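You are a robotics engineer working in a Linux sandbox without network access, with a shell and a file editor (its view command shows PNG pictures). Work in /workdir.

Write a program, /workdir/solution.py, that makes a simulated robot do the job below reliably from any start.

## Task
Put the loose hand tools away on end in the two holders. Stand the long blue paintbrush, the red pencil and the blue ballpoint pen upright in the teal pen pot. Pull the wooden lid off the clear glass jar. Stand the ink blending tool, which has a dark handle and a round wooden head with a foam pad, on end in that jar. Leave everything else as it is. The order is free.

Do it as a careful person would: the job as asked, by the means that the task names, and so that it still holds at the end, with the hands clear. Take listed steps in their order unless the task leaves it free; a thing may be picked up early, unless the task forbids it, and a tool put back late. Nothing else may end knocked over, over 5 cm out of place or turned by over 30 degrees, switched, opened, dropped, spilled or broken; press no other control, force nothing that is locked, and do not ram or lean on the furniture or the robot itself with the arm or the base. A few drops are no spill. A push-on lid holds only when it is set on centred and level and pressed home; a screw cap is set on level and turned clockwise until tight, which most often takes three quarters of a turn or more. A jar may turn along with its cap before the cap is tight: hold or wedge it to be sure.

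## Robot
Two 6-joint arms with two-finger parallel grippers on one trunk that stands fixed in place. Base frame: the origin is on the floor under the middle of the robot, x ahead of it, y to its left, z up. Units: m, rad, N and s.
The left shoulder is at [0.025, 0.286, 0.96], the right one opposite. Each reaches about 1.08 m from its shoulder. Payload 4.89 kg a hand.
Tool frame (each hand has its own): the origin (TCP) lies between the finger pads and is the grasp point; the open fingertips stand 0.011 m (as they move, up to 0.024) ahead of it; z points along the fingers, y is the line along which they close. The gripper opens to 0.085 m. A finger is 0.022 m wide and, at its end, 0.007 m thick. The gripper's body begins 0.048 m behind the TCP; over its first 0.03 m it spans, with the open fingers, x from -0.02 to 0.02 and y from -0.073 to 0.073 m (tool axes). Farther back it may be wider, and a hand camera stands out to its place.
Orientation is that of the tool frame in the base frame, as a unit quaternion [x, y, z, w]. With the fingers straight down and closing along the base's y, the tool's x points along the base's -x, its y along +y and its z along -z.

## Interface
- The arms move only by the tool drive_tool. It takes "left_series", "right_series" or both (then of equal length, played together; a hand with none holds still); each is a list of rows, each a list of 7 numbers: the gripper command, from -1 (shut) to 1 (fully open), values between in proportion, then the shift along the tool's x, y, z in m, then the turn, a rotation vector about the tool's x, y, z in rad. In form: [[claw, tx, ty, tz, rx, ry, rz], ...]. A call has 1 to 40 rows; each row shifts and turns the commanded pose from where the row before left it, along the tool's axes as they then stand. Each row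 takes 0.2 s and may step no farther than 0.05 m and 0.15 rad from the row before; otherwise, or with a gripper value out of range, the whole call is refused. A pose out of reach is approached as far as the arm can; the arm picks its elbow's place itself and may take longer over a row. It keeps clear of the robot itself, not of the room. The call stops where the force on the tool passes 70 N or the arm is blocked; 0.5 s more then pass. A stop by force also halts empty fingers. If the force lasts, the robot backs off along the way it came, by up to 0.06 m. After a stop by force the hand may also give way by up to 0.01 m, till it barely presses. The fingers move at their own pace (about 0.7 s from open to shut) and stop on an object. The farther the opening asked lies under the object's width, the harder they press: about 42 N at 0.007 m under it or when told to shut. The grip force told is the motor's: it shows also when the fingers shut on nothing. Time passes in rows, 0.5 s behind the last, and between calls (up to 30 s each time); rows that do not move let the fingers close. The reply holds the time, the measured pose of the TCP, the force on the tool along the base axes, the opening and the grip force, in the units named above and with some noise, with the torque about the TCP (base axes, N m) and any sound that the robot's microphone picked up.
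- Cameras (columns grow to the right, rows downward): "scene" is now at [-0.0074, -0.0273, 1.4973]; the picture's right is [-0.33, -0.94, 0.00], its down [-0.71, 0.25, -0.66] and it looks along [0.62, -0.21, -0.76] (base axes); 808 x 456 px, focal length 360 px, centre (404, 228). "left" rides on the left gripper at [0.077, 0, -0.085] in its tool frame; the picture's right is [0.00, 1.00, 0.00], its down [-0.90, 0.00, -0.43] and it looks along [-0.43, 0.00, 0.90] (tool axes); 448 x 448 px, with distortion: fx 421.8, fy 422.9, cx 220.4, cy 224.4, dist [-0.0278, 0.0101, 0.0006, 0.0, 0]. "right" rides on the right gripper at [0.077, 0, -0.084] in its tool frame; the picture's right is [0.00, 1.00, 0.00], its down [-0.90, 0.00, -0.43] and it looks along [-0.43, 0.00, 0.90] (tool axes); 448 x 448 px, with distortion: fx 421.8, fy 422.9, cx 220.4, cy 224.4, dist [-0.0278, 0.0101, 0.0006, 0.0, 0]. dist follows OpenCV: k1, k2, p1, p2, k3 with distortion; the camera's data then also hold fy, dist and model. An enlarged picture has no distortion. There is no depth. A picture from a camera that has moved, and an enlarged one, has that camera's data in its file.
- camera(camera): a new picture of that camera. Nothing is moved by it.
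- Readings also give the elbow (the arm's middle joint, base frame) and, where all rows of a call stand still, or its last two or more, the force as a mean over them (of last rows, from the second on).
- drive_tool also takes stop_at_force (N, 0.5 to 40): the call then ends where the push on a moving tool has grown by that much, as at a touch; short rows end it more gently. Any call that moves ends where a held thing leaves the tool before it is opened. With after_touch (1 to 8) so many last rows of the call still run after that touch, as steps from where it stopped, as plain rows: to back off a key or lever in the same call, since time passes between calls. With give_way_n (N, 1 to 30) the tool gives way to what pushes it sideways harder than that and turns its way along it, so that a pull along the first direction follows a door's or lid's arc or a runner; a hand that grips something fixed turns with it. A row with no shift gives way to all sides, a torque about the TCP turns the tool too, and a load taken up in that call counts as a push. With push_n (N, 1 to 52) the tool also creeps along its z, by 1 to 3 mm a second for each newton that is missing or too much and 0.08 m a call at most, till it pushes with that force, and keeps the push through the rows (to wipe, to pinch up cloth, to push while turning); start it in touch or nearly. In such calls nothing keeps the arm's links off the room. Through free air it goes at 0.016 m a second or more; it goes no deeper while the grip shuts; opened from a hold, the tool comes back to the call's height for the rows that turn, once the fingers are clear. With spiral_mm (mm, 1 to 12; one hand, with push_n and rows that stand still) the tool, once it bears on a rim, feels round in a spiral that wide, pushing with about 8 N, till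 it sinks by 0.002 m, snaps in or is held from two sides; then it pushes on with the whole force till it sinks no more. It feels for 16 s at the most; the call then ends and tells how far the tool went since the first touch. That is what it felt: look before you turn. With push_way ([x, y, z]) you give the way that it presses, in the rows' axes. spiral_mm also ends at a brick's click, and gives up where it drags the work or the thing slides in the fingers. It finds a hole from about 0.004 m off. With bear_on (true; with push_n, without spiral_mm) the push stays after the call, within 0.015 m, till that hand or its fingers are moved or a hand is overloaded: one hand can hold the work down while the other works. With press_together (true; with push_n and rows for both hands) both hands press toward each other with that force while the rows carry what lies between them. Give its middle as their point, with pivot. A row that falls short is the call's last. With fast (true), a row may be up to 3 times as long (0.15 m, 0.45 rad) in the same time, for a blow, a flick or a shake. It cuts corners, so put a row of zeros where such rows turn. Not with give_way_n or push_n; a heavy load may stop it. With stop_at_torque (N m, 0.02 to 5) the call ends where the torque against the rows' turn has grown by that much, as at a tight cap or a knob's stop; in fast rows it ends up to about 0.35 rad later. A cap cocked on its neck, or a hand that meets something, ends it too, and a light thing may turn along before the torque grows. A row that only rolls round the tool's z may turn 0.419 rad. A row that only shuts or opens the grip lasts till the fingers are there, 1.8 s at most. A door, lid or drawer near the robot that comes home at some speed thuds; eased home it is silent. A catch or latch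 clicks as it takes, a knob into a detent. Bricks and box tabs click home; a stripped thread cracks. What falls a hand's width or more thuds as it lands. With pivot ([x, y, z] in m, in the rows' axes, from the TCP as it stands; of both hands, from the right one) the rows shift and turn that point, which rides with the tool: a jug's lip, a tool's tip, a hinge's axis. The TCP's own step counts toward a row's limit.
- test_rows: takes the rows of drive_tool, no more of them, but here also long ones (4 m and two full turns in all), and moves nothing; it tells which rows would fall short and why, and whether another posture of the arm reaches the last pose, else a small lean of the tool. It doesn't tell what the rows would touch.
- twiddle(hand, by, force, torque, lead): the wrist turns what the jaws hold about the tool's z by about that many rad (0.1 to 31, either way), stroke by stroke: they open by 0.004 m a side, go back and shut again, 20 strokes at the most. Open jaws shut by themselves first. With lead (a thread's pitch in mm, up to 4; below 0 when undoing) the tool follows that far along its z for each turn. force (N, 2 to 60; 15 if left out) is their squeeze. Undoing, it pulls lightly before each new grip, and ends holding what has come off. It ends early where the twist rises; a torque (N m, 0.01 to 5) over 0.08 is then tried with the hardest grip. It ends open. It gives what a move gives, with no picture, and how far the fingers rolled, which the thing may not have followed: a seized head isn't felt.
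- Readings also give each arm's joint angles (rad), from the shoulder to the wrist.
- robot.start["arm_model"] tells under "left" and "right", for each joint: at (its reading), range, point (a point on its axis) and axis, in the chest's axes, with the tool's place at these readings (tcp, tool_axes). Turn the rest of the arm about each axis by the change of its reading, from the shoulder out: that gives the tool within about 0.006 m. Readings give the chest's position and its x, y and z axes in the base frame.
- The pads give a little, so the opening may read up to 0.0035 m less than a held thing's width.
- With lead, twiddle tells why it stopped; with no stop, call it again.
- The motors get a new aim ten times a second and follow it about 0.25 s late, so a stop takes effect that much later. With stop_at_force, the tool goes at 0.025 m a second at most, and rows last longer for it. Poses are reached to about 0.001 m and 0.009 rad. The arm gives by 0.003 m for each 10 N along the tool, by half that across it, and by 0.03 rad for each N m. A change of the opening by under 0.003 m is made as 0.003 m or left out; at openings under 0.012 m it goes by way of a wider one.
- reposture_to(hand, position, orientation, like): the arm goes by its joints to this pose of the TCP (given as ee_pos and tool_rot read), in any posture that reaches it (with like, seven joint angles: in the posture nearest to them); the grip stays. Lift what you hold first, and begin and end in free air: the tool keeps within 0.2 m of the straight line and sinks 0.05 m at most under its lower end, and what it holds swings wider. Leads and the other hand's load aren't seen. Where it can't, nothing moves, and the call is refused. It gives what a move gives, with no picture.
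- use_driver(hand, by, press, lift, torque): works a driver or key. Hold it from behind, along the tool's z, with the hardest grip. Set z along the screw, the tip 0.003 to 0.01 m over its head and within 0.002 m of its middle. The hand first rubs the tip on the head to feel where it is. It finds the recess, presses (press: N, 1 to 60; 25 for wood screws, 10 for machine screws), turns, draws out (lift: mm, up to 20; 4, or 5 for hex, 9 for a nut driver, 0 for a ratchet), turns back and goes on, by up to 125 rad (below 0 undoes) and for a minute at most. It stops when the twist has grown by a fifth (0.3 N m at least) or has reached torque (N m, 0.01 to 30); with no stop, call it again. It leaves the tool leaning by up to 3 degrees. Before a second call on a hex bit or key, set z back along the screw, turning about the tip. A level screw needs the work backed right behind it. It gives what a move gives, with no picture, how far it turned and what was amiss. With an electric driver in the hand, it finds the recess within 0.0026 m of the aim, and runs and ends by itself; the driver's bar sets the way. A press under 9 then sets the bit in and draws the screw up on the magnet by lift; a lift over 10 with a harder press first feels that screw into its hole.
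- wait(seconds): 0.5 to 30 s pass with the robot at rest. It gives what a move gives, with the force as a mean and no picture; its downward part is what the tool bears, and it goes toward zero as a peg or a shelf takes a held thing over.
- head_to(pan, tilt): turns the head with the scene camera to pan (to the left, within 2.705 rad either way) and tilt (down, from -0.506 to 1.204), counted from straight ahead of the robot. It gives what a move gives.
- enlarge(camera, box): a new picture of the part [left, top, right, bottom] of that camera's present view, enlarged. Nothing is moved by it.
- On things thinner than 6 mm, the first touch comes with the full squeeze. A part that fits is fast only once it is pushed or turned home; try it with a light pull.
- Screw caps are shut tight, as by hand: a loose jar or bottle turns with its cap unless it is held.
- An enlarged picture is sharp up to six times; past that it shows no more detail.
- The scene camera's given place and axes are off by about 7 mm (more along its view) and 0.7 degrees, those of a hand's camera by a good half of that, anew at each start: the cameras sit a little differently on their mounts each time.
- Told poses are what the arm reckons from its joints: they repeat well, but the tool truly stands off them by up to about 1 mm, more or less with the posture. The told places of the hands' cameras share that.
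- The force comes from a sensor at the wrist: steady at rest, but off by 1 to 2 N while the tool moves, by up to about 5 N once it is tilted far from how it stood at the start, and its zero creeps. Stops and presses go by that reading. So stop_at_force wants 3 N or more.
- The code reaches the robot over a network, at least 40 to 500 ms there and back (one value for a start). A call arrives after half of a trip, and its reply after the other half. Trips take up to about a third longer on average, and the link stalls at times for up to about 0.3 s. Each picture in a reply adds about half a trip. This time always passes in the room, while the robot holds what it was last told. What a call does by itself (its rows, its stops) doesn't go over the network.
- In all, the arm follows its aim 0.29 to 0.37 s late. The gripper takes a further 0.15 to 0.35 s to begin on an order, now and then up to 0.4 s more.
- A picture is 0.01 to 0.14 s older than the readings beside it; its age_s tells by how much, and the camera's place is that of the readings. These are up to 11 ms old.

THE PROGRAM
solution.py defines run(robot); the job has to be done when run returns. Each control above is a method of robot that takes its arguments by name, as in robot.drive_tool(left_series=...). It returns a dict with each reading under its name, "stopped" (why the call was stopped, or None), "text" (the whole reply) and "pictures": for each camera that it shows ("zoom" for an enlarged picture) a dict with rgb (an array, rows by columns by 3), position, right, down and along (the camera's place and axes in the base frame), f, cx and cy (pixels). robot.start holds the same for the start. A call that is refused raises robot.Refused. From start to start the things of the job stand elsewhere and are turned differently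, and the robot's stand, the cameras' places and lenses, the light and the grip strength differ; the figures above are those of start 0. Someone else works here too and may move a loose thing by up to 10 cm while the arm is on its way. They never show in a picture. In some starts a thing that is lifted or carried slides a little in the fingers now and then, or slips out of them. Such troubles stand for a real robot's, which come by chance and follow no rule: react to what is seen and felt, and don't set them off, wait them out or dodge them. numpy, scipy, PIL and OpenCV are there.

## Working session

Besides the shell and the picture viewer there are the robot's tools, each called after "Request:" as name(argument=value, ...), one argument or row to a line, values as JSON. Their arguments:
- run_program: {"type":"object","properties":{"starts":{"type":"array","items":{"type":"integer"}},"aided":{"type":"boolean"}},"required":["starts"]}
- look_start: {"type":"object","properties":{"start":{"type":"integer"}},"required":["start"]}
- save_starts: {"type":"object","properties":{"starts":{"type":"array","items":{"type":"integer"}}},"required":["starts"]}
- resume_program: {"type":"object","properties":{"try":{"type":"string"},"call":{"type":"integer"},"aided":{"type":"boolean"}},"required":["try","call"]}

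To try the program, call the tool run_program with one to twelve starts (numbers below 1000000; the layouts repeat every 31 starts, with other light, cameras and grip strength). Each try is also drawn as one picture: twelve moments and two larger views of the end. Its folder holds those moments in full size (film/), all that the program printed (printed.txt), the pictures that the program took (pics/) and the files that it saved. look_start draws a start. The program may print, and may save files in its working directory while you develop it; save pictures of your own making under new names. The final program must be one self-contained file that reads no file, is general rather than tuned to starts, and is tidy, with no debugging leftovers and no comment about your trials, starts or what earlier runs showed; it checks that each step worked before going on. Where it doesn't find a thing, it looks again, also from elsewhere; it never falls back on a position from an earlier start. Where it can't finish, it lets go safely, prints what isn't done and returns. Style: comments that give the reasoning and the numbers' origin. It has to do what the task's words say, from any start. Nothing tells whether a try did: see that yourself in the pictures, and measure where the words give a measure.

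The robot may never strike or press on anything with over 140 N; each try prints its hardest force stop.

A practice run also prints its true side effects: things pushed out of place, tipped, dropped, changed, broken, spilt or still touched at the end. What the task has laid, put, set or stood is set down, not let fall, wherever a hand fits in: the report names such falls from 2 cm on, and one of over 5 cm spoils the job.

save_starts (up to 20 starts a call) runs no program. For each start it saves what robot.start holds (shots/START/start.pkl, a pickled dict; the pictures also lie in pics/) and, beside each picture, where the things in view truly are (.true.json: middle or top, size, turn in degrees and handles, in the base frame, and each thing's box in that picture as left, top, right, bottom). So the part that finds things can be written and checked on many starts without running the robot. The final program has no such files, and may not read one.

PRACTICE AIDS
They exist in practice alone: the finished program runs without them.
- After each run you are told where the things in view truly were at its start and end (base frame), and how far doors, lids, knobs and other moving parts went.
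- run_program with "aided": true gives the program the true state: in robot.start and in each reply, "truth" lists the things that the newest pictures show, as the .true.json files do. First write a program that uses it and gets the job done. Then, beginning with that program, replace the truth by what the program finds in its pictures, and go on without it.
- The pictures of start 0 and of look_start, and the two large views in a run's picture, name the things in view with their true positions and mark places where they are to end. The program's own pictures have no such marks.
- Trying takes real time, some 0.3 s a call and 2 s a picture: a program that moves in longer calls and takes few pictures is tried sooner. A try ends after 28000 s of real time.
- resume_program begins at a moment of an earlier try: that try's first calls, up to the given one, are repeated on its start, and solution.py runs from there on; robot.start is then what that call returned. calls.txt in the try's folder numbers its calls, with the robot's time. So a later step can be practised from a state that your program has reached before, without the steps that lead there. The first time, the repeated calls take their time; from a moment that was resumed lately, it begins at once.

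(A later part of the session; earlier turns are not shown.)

```bash
cd /workdir && ls -la . src dev && wc -l src/*.py
```

```text
.:
total 64
drwxr-xr-x  9 agent agent  4096 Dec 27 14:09 .
drwxr-xr-x 22 root  root   4096 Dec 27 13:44 ..
drwxr-xr-x  2 agent agent  4096 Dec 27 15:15 dev
drwxr-xr-x  2 agent agent  4096 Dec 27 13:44 pics
drwxr-xr-x 20 agent agent  4096 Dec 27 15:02 runs
drwxr-xr-x 33 agent agent  4096 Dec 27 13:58 shots
-rw-r--r--  1 agent agent 24239 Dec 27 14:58 solution.py
drwxr-xr-x  2 agent agent  4096 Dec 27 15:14 src
drwxr-xr-x  3 agent agent  4096 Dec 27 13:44 start0
drwxr-xr-x  2 agent agent  4096 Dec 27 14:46 view

dev:
total 108
drwxr-xr-x 2 agent agent 4096 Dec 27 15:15 .
drwxr-xr-x 9 agent agent 4096 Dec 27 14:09 ..
-rw-r--r-- 1 agent agent 3029 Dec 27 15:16 cover.py
-rw-r--r-- 1 agent agent  482 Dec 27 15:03 ds.py
-rw-r--r-- 1 agent agent  459 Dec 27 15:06 lib.py
-rw-r--r-- 1 agent agent 1235 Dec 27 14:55 meas.py
-rw-r--r-- 1 agent agent  449 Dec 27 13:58 mont.py
-rw-r--r-- 1 agent agent  459 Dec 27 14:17 pk.py
-rw-r--r-- 1 agent agent  853 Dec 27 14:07 rect0.py
-rw-r--r-- 1 agent agent  533 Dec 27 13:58 summ.py
-rw-r--r-- 1 agent agent  688 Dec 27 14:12 t1.py
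-rw-r--r-- 1 agent agent 1048 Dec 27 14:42 t2.py
-rw-r--r-- 1 agent agent  856 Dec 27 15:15 t3.py
-rw-r--r-- 1 agent agent 1218 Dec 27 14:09 t_arm.py
-rw-r--r-- 1 agent agent  761 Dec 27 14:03 tile.py
-rw-r--r-- 1 agent agent  935 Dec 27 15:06 v1.py
-rw-r--r-- 1 agent agent 1354 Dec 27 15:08 v2.py
-rw-r--r-- 1 agent agent 1203 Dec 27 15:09 v3.py
-rw-r--r-- 1 agent agent  899 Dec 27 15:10 v4.py
-rw-r--r-- 1 agent agent 1658 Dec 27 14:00 x1.py
-rw-r--r-- 1 agent agent 3010 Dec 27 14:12 x2.py
-rw-r--r-- 1 agent agent 5146 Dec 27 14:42 x3.py
-rw-r--r-- 1 agent agent 3604 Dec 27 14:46 x4.py
-rw-r--r-- 1 agent agent 1576 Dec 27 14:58 x5.py
-rw-r--r-- 1 agent agent 1750 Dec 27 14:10 xl2.py
-rw-r--r-- 1 agent agent 2265 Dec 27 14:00 xlib.py

src:
total 80
drwxr-xr-x 2 agent agent  4096 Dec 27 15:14 .
drwxr-xr-x 9 agent agent  4096 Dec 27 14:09 ..
-rw-r--r-- 1 agent agent   482 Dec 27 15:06 00_head.py
-rw-r--r-- 1 agent agent  3468 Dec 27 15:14 10_geometry.py
-rw-r--r-- 1 agent agent  6680 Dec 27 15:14 20_arm.py
-rw-r--r-- 1 agent agent  5050 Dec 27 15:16 25_things.py
-rw-r--r-- 1 agent agent 11002 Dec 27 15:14 30_motion.py
-rw-r--r-- 1 agent agent 14138 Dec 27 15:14 40_vision.py
-rw-r--r-- 1 agent agent 19993 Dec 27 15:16 50_plan.py
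   19 src/00_head.py
  100 src/10_geometry.py
  128 src/20_arm.py
  108 src/25_things.py
  218 src/30_motion.py
  270 src/40_vision.py
  352 src/50_plan.py
 1195 total
```

```bash
cd /workdir && cat src/00_head.py src/10_geometry.py src/20_arm.py src/25_things.py
```

```text
"""Put the brush, pencil and pen in the pen pot, open the jar and stand the ink tool in it."""
import functools
import itertools
from collections import namedtuple

import cv2
import numpy as np
from scipy import ndimage, optimize
from scipy.spatial.transform import Rotation, Slerp

UP = np.array([0.0, 0.0, 1.0])
HANDS = ("left", "right")
OTHER = {"left": "right", "right": "left"}


class Trouble(Exception):
    """A step did not work; the job takes stock and tries again."""


# ---------------------------------------------------------------------------------------------
# Poses are 4 x 4 matrices in the base frame. Most helpers also take stacks of them.
# ---------------------------------------------------------------------------------------------

def unit(v):
    v = np.asarray(v, float)
    return v / np.maximum(np.linalg.norm(v, axis=-1, keepdims=True), 1e-12)


def dot(a, b):
    return np.sum(a * b, axis=-1)


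def heading(angle):
    """The level unit vector at this angle from the base's x."""
    angle = np.asarray(angle, float)
    return np.stack([np.cos(angle), np.sin(angle), np.zeros_like(angle)], -1)


def angle_between(a, b):
    return np.arccos(np.clip(dot(unit(a), unit(b)), -1, 1))


def flat_distance(a, b):
    return np.linalg.norm(np.asarray(a)[..., :2] - np.asarray(b)[..., :2], axis=-1)


def make_pose(origin, y_axis, z_axis):
    origin, y, z = np.broadcast_arrays(origin, unit(y_axis), unit(z_axis))
    pose = np.zeros(origin.shape[:-1] + (4, 4))
    pose[..., :3, :] = np.stack([np.cross(y, z), y, z, origin], -1)
    pose[..., 3, 3] = 1
    return pose


def reaching(origin, azimuth, tilt=0.0, flip=1):
    """The hand with its fingers tilted from straight down toward an azimuth, closing on a level
    line. The camera is on the upper side, or with flip -1 on the lower."""
    tilt, flip, way = np.asarray(tilt)[..., None], np.asarray(flip)[..., None], heading(azimuth)
    return make_pose(origin, flip * np.cross(way, UP), np.sin(tilt) * way - np.cos(tilt) * UP)


def azimuth_of(v):
    return np.arctan2(v[..., 1], v[..., 0])


def combinations(*choices):
    """Every combination of the choices, as one flat array for each."""
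    return [grid.ravel() for grid in np.meshgrid(*choices, indexing="ij")]


def circle(count):
    return np.arange(count) * 2 * np.pi / count


def shifted(pose, by):
    by = np.asarray(by, float)
    pose = np.array(np.broadcast_to(pose, np.broadcast_shapes(pose.shape[:-2], by.shape[:-1]) + (4, 4)))
    pose[..., :3, 3] += by
    return pose


def backed(pose, distance):
    """The pose drawn back along its fingers."""
    return shifted(pose, -np.asarray(distance)[..., None] * pose[..., :3, 2])


def turned(pose, turn, about):
    """The pose turned by a rotation vector (base axes) about a point."""
    rotation = Rotation.from_rotvec(turn).as_matrix()
    motion = np.zeros(rotation.shape[:-2] + (4, 4))
    motion[..., :3, :3] = rotation
    motion[..., :3, 3] = about - np.einsum("...ij,...j->...i", rotation, about)
    motion[..., 3, 3] = 1
    return motion @ pose


def to_base(pose, point):
    return np.einsum("...ij,...j->...i", pose[..., :3, :3], point) + pose[..., :3, 3]


def to_local(pose, point):
    return np.einsum("...ji,...j->...i", pose[..., :3, :3], point - pose[..., :3, 3])


def straight(start, end, spacing=0.01):
    """Poses on the straight way between two; 1 rad of turn counts as 0.3 m."""
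    turn = Rotation.from_matrix(end[:3, :3] @ start[:3, :3].T).as_rotvec()
    shift = end[:3, 3] - start[:3, 3]
    count = int(max(np.linalg.norm(shift), 0.3 * np.linalg.norm(turn)) / spacing) + 2
    share = np.linspace(0, 1, count)[:, None]
    return shifted(turned(start, share * turn, start[:3, 3]), share * shift)


def segment_distance(points, a, b):
    span = b - a
    share = np.clip(dot(points - a, span) / max(dot(span, span), 1e-12), 0, 1)
    return np.linalg.norm(points - a - share[..., None] * span, axis=-1)


# ---------------------------------------------------------------------------------------------
# The arms: kinematics and a body of spheres, to plan moves that keep off the room.
# ---------------------------------------------------------------------------------------------

FULL_OPENING = 0.085
PAD_HALF_WIDTH = 0.011
CAMERA_PLACE = np.array([0.077, 0, -0.085])
SQUINT = 0.365          # from the fingers' direction to the middle of the view that they leave free


def tip_ahead(opening):
    """How far the fingertips stand ahead of the TCP. They swing on links of 0.057 m, which
    gives the told 0.011 m when open and 0.024 m when shut."""
    return 0.024 - 0.057 + np.sqrt(0.057 ** 2 - (opening / 2 - 0.006) ** 2)


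def gripper_spheres(opening):
    """Rows of x, y, z and radius in the tool frame. The fingers' 16 rows come first."""
    tip, half = tip_ahead(opening), opening / 2
    rows = []
    for side in (-1, 1):
        for x in (-0.0075, 0.0075):
            rows += [[x, side * (half + 0.0035), tip - back, 0.0035] for back in (0.0035, 0.015)]
        rows += [[x, side * (half + 0.007), tip - 0.03, 0.008] for x in (-0.005, 0.005)]
        rows += [[x, side * (half + 0.016), tip - 0.05, 0.014] for x in (-0.006, 0.006)]
    for side in (-1, 1):
        rows += [[0, side * (0.5 * half + 0.032), -0.062, 0.021], [0, side * 0.04, -0.088, 0.022]]
    rows += [[0, 0, -0.078, 0.028], [0, 0, -0.105, 0.04], [0, 0, -0.135, 0.042]]
    rows += [[0.082, 0, -0.096, 0.028], [0.05, 0, -0.115, 0.018]]    # the camera and its bracket
    return np.array(rows)


FINGER_SPHERES = 16


class Arm:
    """One arm, in the posture family that it starts in: elbow up and wrist unflipped."""

    # Joints are kept this far inside their ranges. The elbow (third) and the wrist's bend
    # (fifth) also keep off their singular, stretched-out positions.
    JOINT_MARGIN = 0.12
    LEAST_ELBOW = 0.3
    LEAST_WRIST = 0.3
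    MOST_ROLL = 2.93        # the controller turns the last joint by up to 2.967 rad

    def __init__(self, model, chest):
        used = [0, 1, 3, 4, 5, 6]                   # the third of the seven joints is fixed
        points = np.array(model["point"])[used]
        self.side = np.sign(points[0, 1])
        self.base = points[0] + chest
        lengths = np.linalg.norm(np.diff(points, axis=0), axis=1)
        across = -self.side * np.array(model["axis"][1])
        self.shoulder_in, self.elbow_in, _, self.wrist_in = (points[1:5] - points[0]) @ across
        self.upper = np.sqrt(lengths[1] ** 2 - (self.shoulder_in - self.elbow_in) ** 2)
        self.fore = lengths[2]
        self.link = abs((points[5] - points[4]) @ np.array(model["axis"][5]))
        self.tool = abs((np.array(model["tcp"]) - points[4]) @ np.array(model["axis"][6]))
        self.limits = np.array(model["range"])[used] + [self.JOINT_MARGIN, -self.JOINT_MARGIN]
        self.limits[2, 0] = self.LEAST_ELBOW
        self.limits[4] = self.LEAST_WRIST, np.pi - self.LEAST_WRIST
        self.limits[5] = -self.MOST_ROLL, self.MOST_ROLL

    def _skeleton(self, q):
        out = heading(-self.side * q[..., 0])
        left = np.cross(UP, out)
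        inward = -self.side * left

        def slanted(angle):
            return np.sin(angle)[..., None] * out + np.cos(angle)[..., None] * UP

        upper = self.upper * slanted(q[..., 1])
        shoulder = self.base + self.shoulder_in * inward
        elbow = self.base + self.elbow_in * inward + upper
        wrist1 = elbow + self.fore * slanted(q[..., 1] + q[..., 2])
        wrist2 = wrist1 + (self.wrist_in - self.elbow_in) * inward
        link = slanted(q[..., 1] + q[..., 2] - q[..., 3] + np.pi / 2)
        centre = wrist2 + self.link * link
        z = np.sin(q[..., 4, None]) * np.cross(left, link) + np.cos(q[..., 4, None]) * inward
        x = -np.cos(q[..., 5, None]) * link + self.side * np.sin(q[..., 5, None]) * np.cross(z, link)
        # Each link as a capsule: its two ends, its radius and how many spheres stand for it.
        capsules = [(shoulder, shoulder + upper, 0.062, 6),
                    (shoulder + upper, elbow, 0.065, 3),
                    (elbow, wrist1, 0.046, 9),
                    (wrist1 - 0.015 * inward, wrist2, 0.046, 4),
                    (wrist2 - 0.015 * link, centre, 0.046, 4),
                    (centre - 0.015 * z, centre + 0.08 * z, 0.043, 4)]
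        return make_pose(centre + self.tool * z, np.cross(z, x), z), capsules

    def forward(self, q):
        return self._skeleton(q)[0]

    def inverse(self, pose):
        """Joint angles for the poses, and whether each is within reach and the limits."""
        x, z = pose[..., :3, 0], pose[..., :3, 2]
        centre = pose[..., :3, 3] - self.tool * z - self.base
        sideways = self.wrist_in / np.maximum(np.linalg.norm(centre[..., :2], axis=-1), 1e-6)
        azimuth = np.arctan2(centre[..., 1], centre[..., 0]) + self.side * np.arcsin(np.minimum(sideways, 1))
        out = heading(azimuth)
        left = np.cross(UP, out)
        link = unit(np.cross(z, left))
        wrist = centre - self.link * link
        r, h = dot(wrist, out), wrist[..., 2]
        cosine = (r * r + h * h - self.upper ** 2 - self.fore ** 2) / (2 * self.upper * self.fore)
        elbow = np.arccos(np.clip(cosine, -1, 1))
        lift = np.arctan2(r, h) - np.arctan2(self.fore * np.sin(elbow), self.upper + self.fore * np.cos(elbow))
        pitch = lift + elbow - np.arctan2(dot(link, out), link[..., 2]) + np.pi / 2
        lowest = self.limits[3].mean() - np.pi
        q = np.stack([-self.side * azimuth, lift, elbow, (pitch - lowest) % (2 * np.pi) + lowest,
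                      np.arccos(np.clip(-self.side * dot(z, left), -1, 1)),
                      np.arctan2(self.side * dot(x, np.cross(z, link)), -dot(x, link))], -1)
        return q, (sideways < 1) & np.all((q >= self.limits[:, 0]) & (q <= self.limits[:, 1]), -1)

    def strain(self, q):
        """A cost that is 0 for easy postures and grows to 1 for each joint at its limit."""
        room = np.minimum(q - self.limits[:, 0], self.limits[:, 1] - q)
        return np.sum(np.clip(1 - room / 0.45, 0, 1) ** 2, -1)

    def spheres(self, q, on_tool):
        """Centres and radii of the spheres that ride on the tool, and then of the links."""
        pose, capsules = self._skeleton(q)
        centres = [to_base(pose[..., None, :, :], on_tool[:, :3])]
        radii = [on_tool[:, 3]]
        for a, b, radius, count in capsules:
            centres.append(a[..., None, :] + np.linspace(0, 1, count)[:, None] * (b - a)[..., None, :])
            radii.append(np.full(count, radius))
        return np.concatenate(centres, -2), np.concatenate(radii)


# ---------------------------------------------------------------------------------------------
# The things of the job. Their sizes were measured in close pictures; no place is assumed.
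# ---------------------------------------------------------------------------------------------

TABLE = 0.76            # height of the table top
CAN_RADIUS = 0.04       # of pot, jar and lid alike
BORE = 0.0365           # inner radius of pot and jar
FLOOR = 0.004           # height of their floors
HEIGHT = {"pot": 0.098, "jar": 0.094, "closed jar": 0.11, "lid": 0.026}
LID_RIM = 0.016         # the part of the lid that stands out of the jar; the rest is its plug

BLUE, RED, DARK, GREY, TEAL, LID_WOOD = range(6)        # the colour layers of a picture

# Where a tool is: the end that goes down in the holder, and the way from there to its top.
Line = namedtuple("Line", "foot axis")
# An upright cylinder on the table. A solid one has a bore below 0.
Can = namedtuple("Can", "centre height bore")


def table_grid(low, high, step):
    """Points of the table between two corners, as rows by columns."""
    x, y = np.meshgrid(np.arange(low[0], high[0], step), np.arange(low[1], high[1], step), indexing="ij")
    return np.stack([x, y, np.full(x.shape, TABLE)], -1)


def on_table(xy):
    xy = np.asarray(xy, float)[..., :2]
    return np.concatenate([xy, np.full(xy.shape[:-1] + (1,), TABLE)], -1)


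def line_to_base(pose, line):
    return Line(to_base(pose, line.foot), to_base(pose, line.axis) - pose[..., :3, 3])


def line_to_local(pose, line):
    return Line(to_local(pose, line.foot), to_local(pose, line.axis + pose[..., :3, 3]))


def part_of(lines, index):
    return Line(lines.foot[index], lines.axis[index])


class Tool:
    """A hand tool as a round body with bands of colour, given in mm from its foot.

    outline: rows of distance and radius. bands: rows of start, end, layer and weight, the main
    colour first; a weight below 0 speaks against that layer. grip: where the fingers take it
    for the holder, far enough up to keep them over the rim. balance: where they take it to turn it.
    """

    def __init__(self, name, holder, outline, bands, grip, balance=0, either_end=False, slope=0.0):
        self.name, self.holder, self.slope = name, holder, slope
        self.outline = np.array(outline) / 1000
        self.bands = [(start / 1000, end / 1000, layer, weight) for start, end, layer, weight in bands]
        self.grip, self.balance = grip / 1000, balance / 1000
        self.length, self.girth = self.outline.max(0)
        self.colour = bands[0][2]
        self.upside_down = None
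        if either_end:
            length = outline[-1][0]
            self.upside_down = Tool(name, holder, [(length - at, radius) for at, radius in outline[::-1]],
                                    [(length - end, length - start, *rest) for start, end, *rest in bands],
                                    grip, length - balance)

    def radius(self, along):
        return np.interp(along, *self.outline.T)

    def point(self, line, along):
        return line.foot + np.asarray(along)[..., None] * line.axis

    def middle(self, line):
        return self.point(line, self.length / 2)

    def points(self, line, count=12):
        """Points along its axis; for a stack of lines, along the last axis but one."""
        return line.foot[..., None, :] + np.linspace(0, self.length, count)[:, None] * line.axis[..., None, :]

    def spheres(self, line):
        return np.column_stack([self.points(line), self.radius(np.linspace(0, self.length, 12))])

    def reverse(self, line):
        """The same place, told from the other end."""
        return Line(self.point(line, self.length), -line.axis)

    def lying(self, middle, yaw):
        """The line of the tool at rest on the table."""
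        axis = np.cos(self.slope) * heading(yaw) - np.sin(self.slope) * UP
        foot = np.asarray(middle) - self.length / 2 * axis
        foot[..., 2] = TABLE + self.girth
        return Line(foot, axis)


# The ink tool stands on its foam. It lies on its head and the bulb of its handle, hence the slope.
INK = Tool("ink blending tool", "jar", [(0, 16), (27, 16), (29, 8), (38, 5.5), (68, 11.7), (76, 8), (79, 4)],
           [(42, 78, BLUE, 1), (28, 42, BLUE, 0.3), (0, 8, DARK, 2), (12, 26, DARK, -1)],
           grip=68, slope=0.07)
PEN = Tool("pen", "pot", [(0, 1), (18, 4.7), (134, 4.8), (142, 3)],
           [(53, 134, BLUE, 1), (18, 53, DARK, 1), (5, 18, GREY, 0.7)], grip=124, balance=66, either_end=True)
PENCIL = Tool("pencil", "pot", [(0, 3.5), (157, 3.8), (172, 0.5)],
              [(23, 157, RED, 1), (9, 23, GREY, 1)], grip=150, balance=86, either_end=True)
# The brush goes in bristles up, so that they are not bent.
BRUSH = Tool("paintbrush", "pot", [(0, 1.6), (140, 4.5), (165, 4), (170, 3), (210, 3), (225, 1)],
             [(0, 165, BLUE, 1), (165, 196, GREY, 1)], grip=180, balance=125)

# From short to long, so that the hand is above what stands in the pot already.
TOOLS = (INK, PEN, PENCIL, BRUSH)
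```

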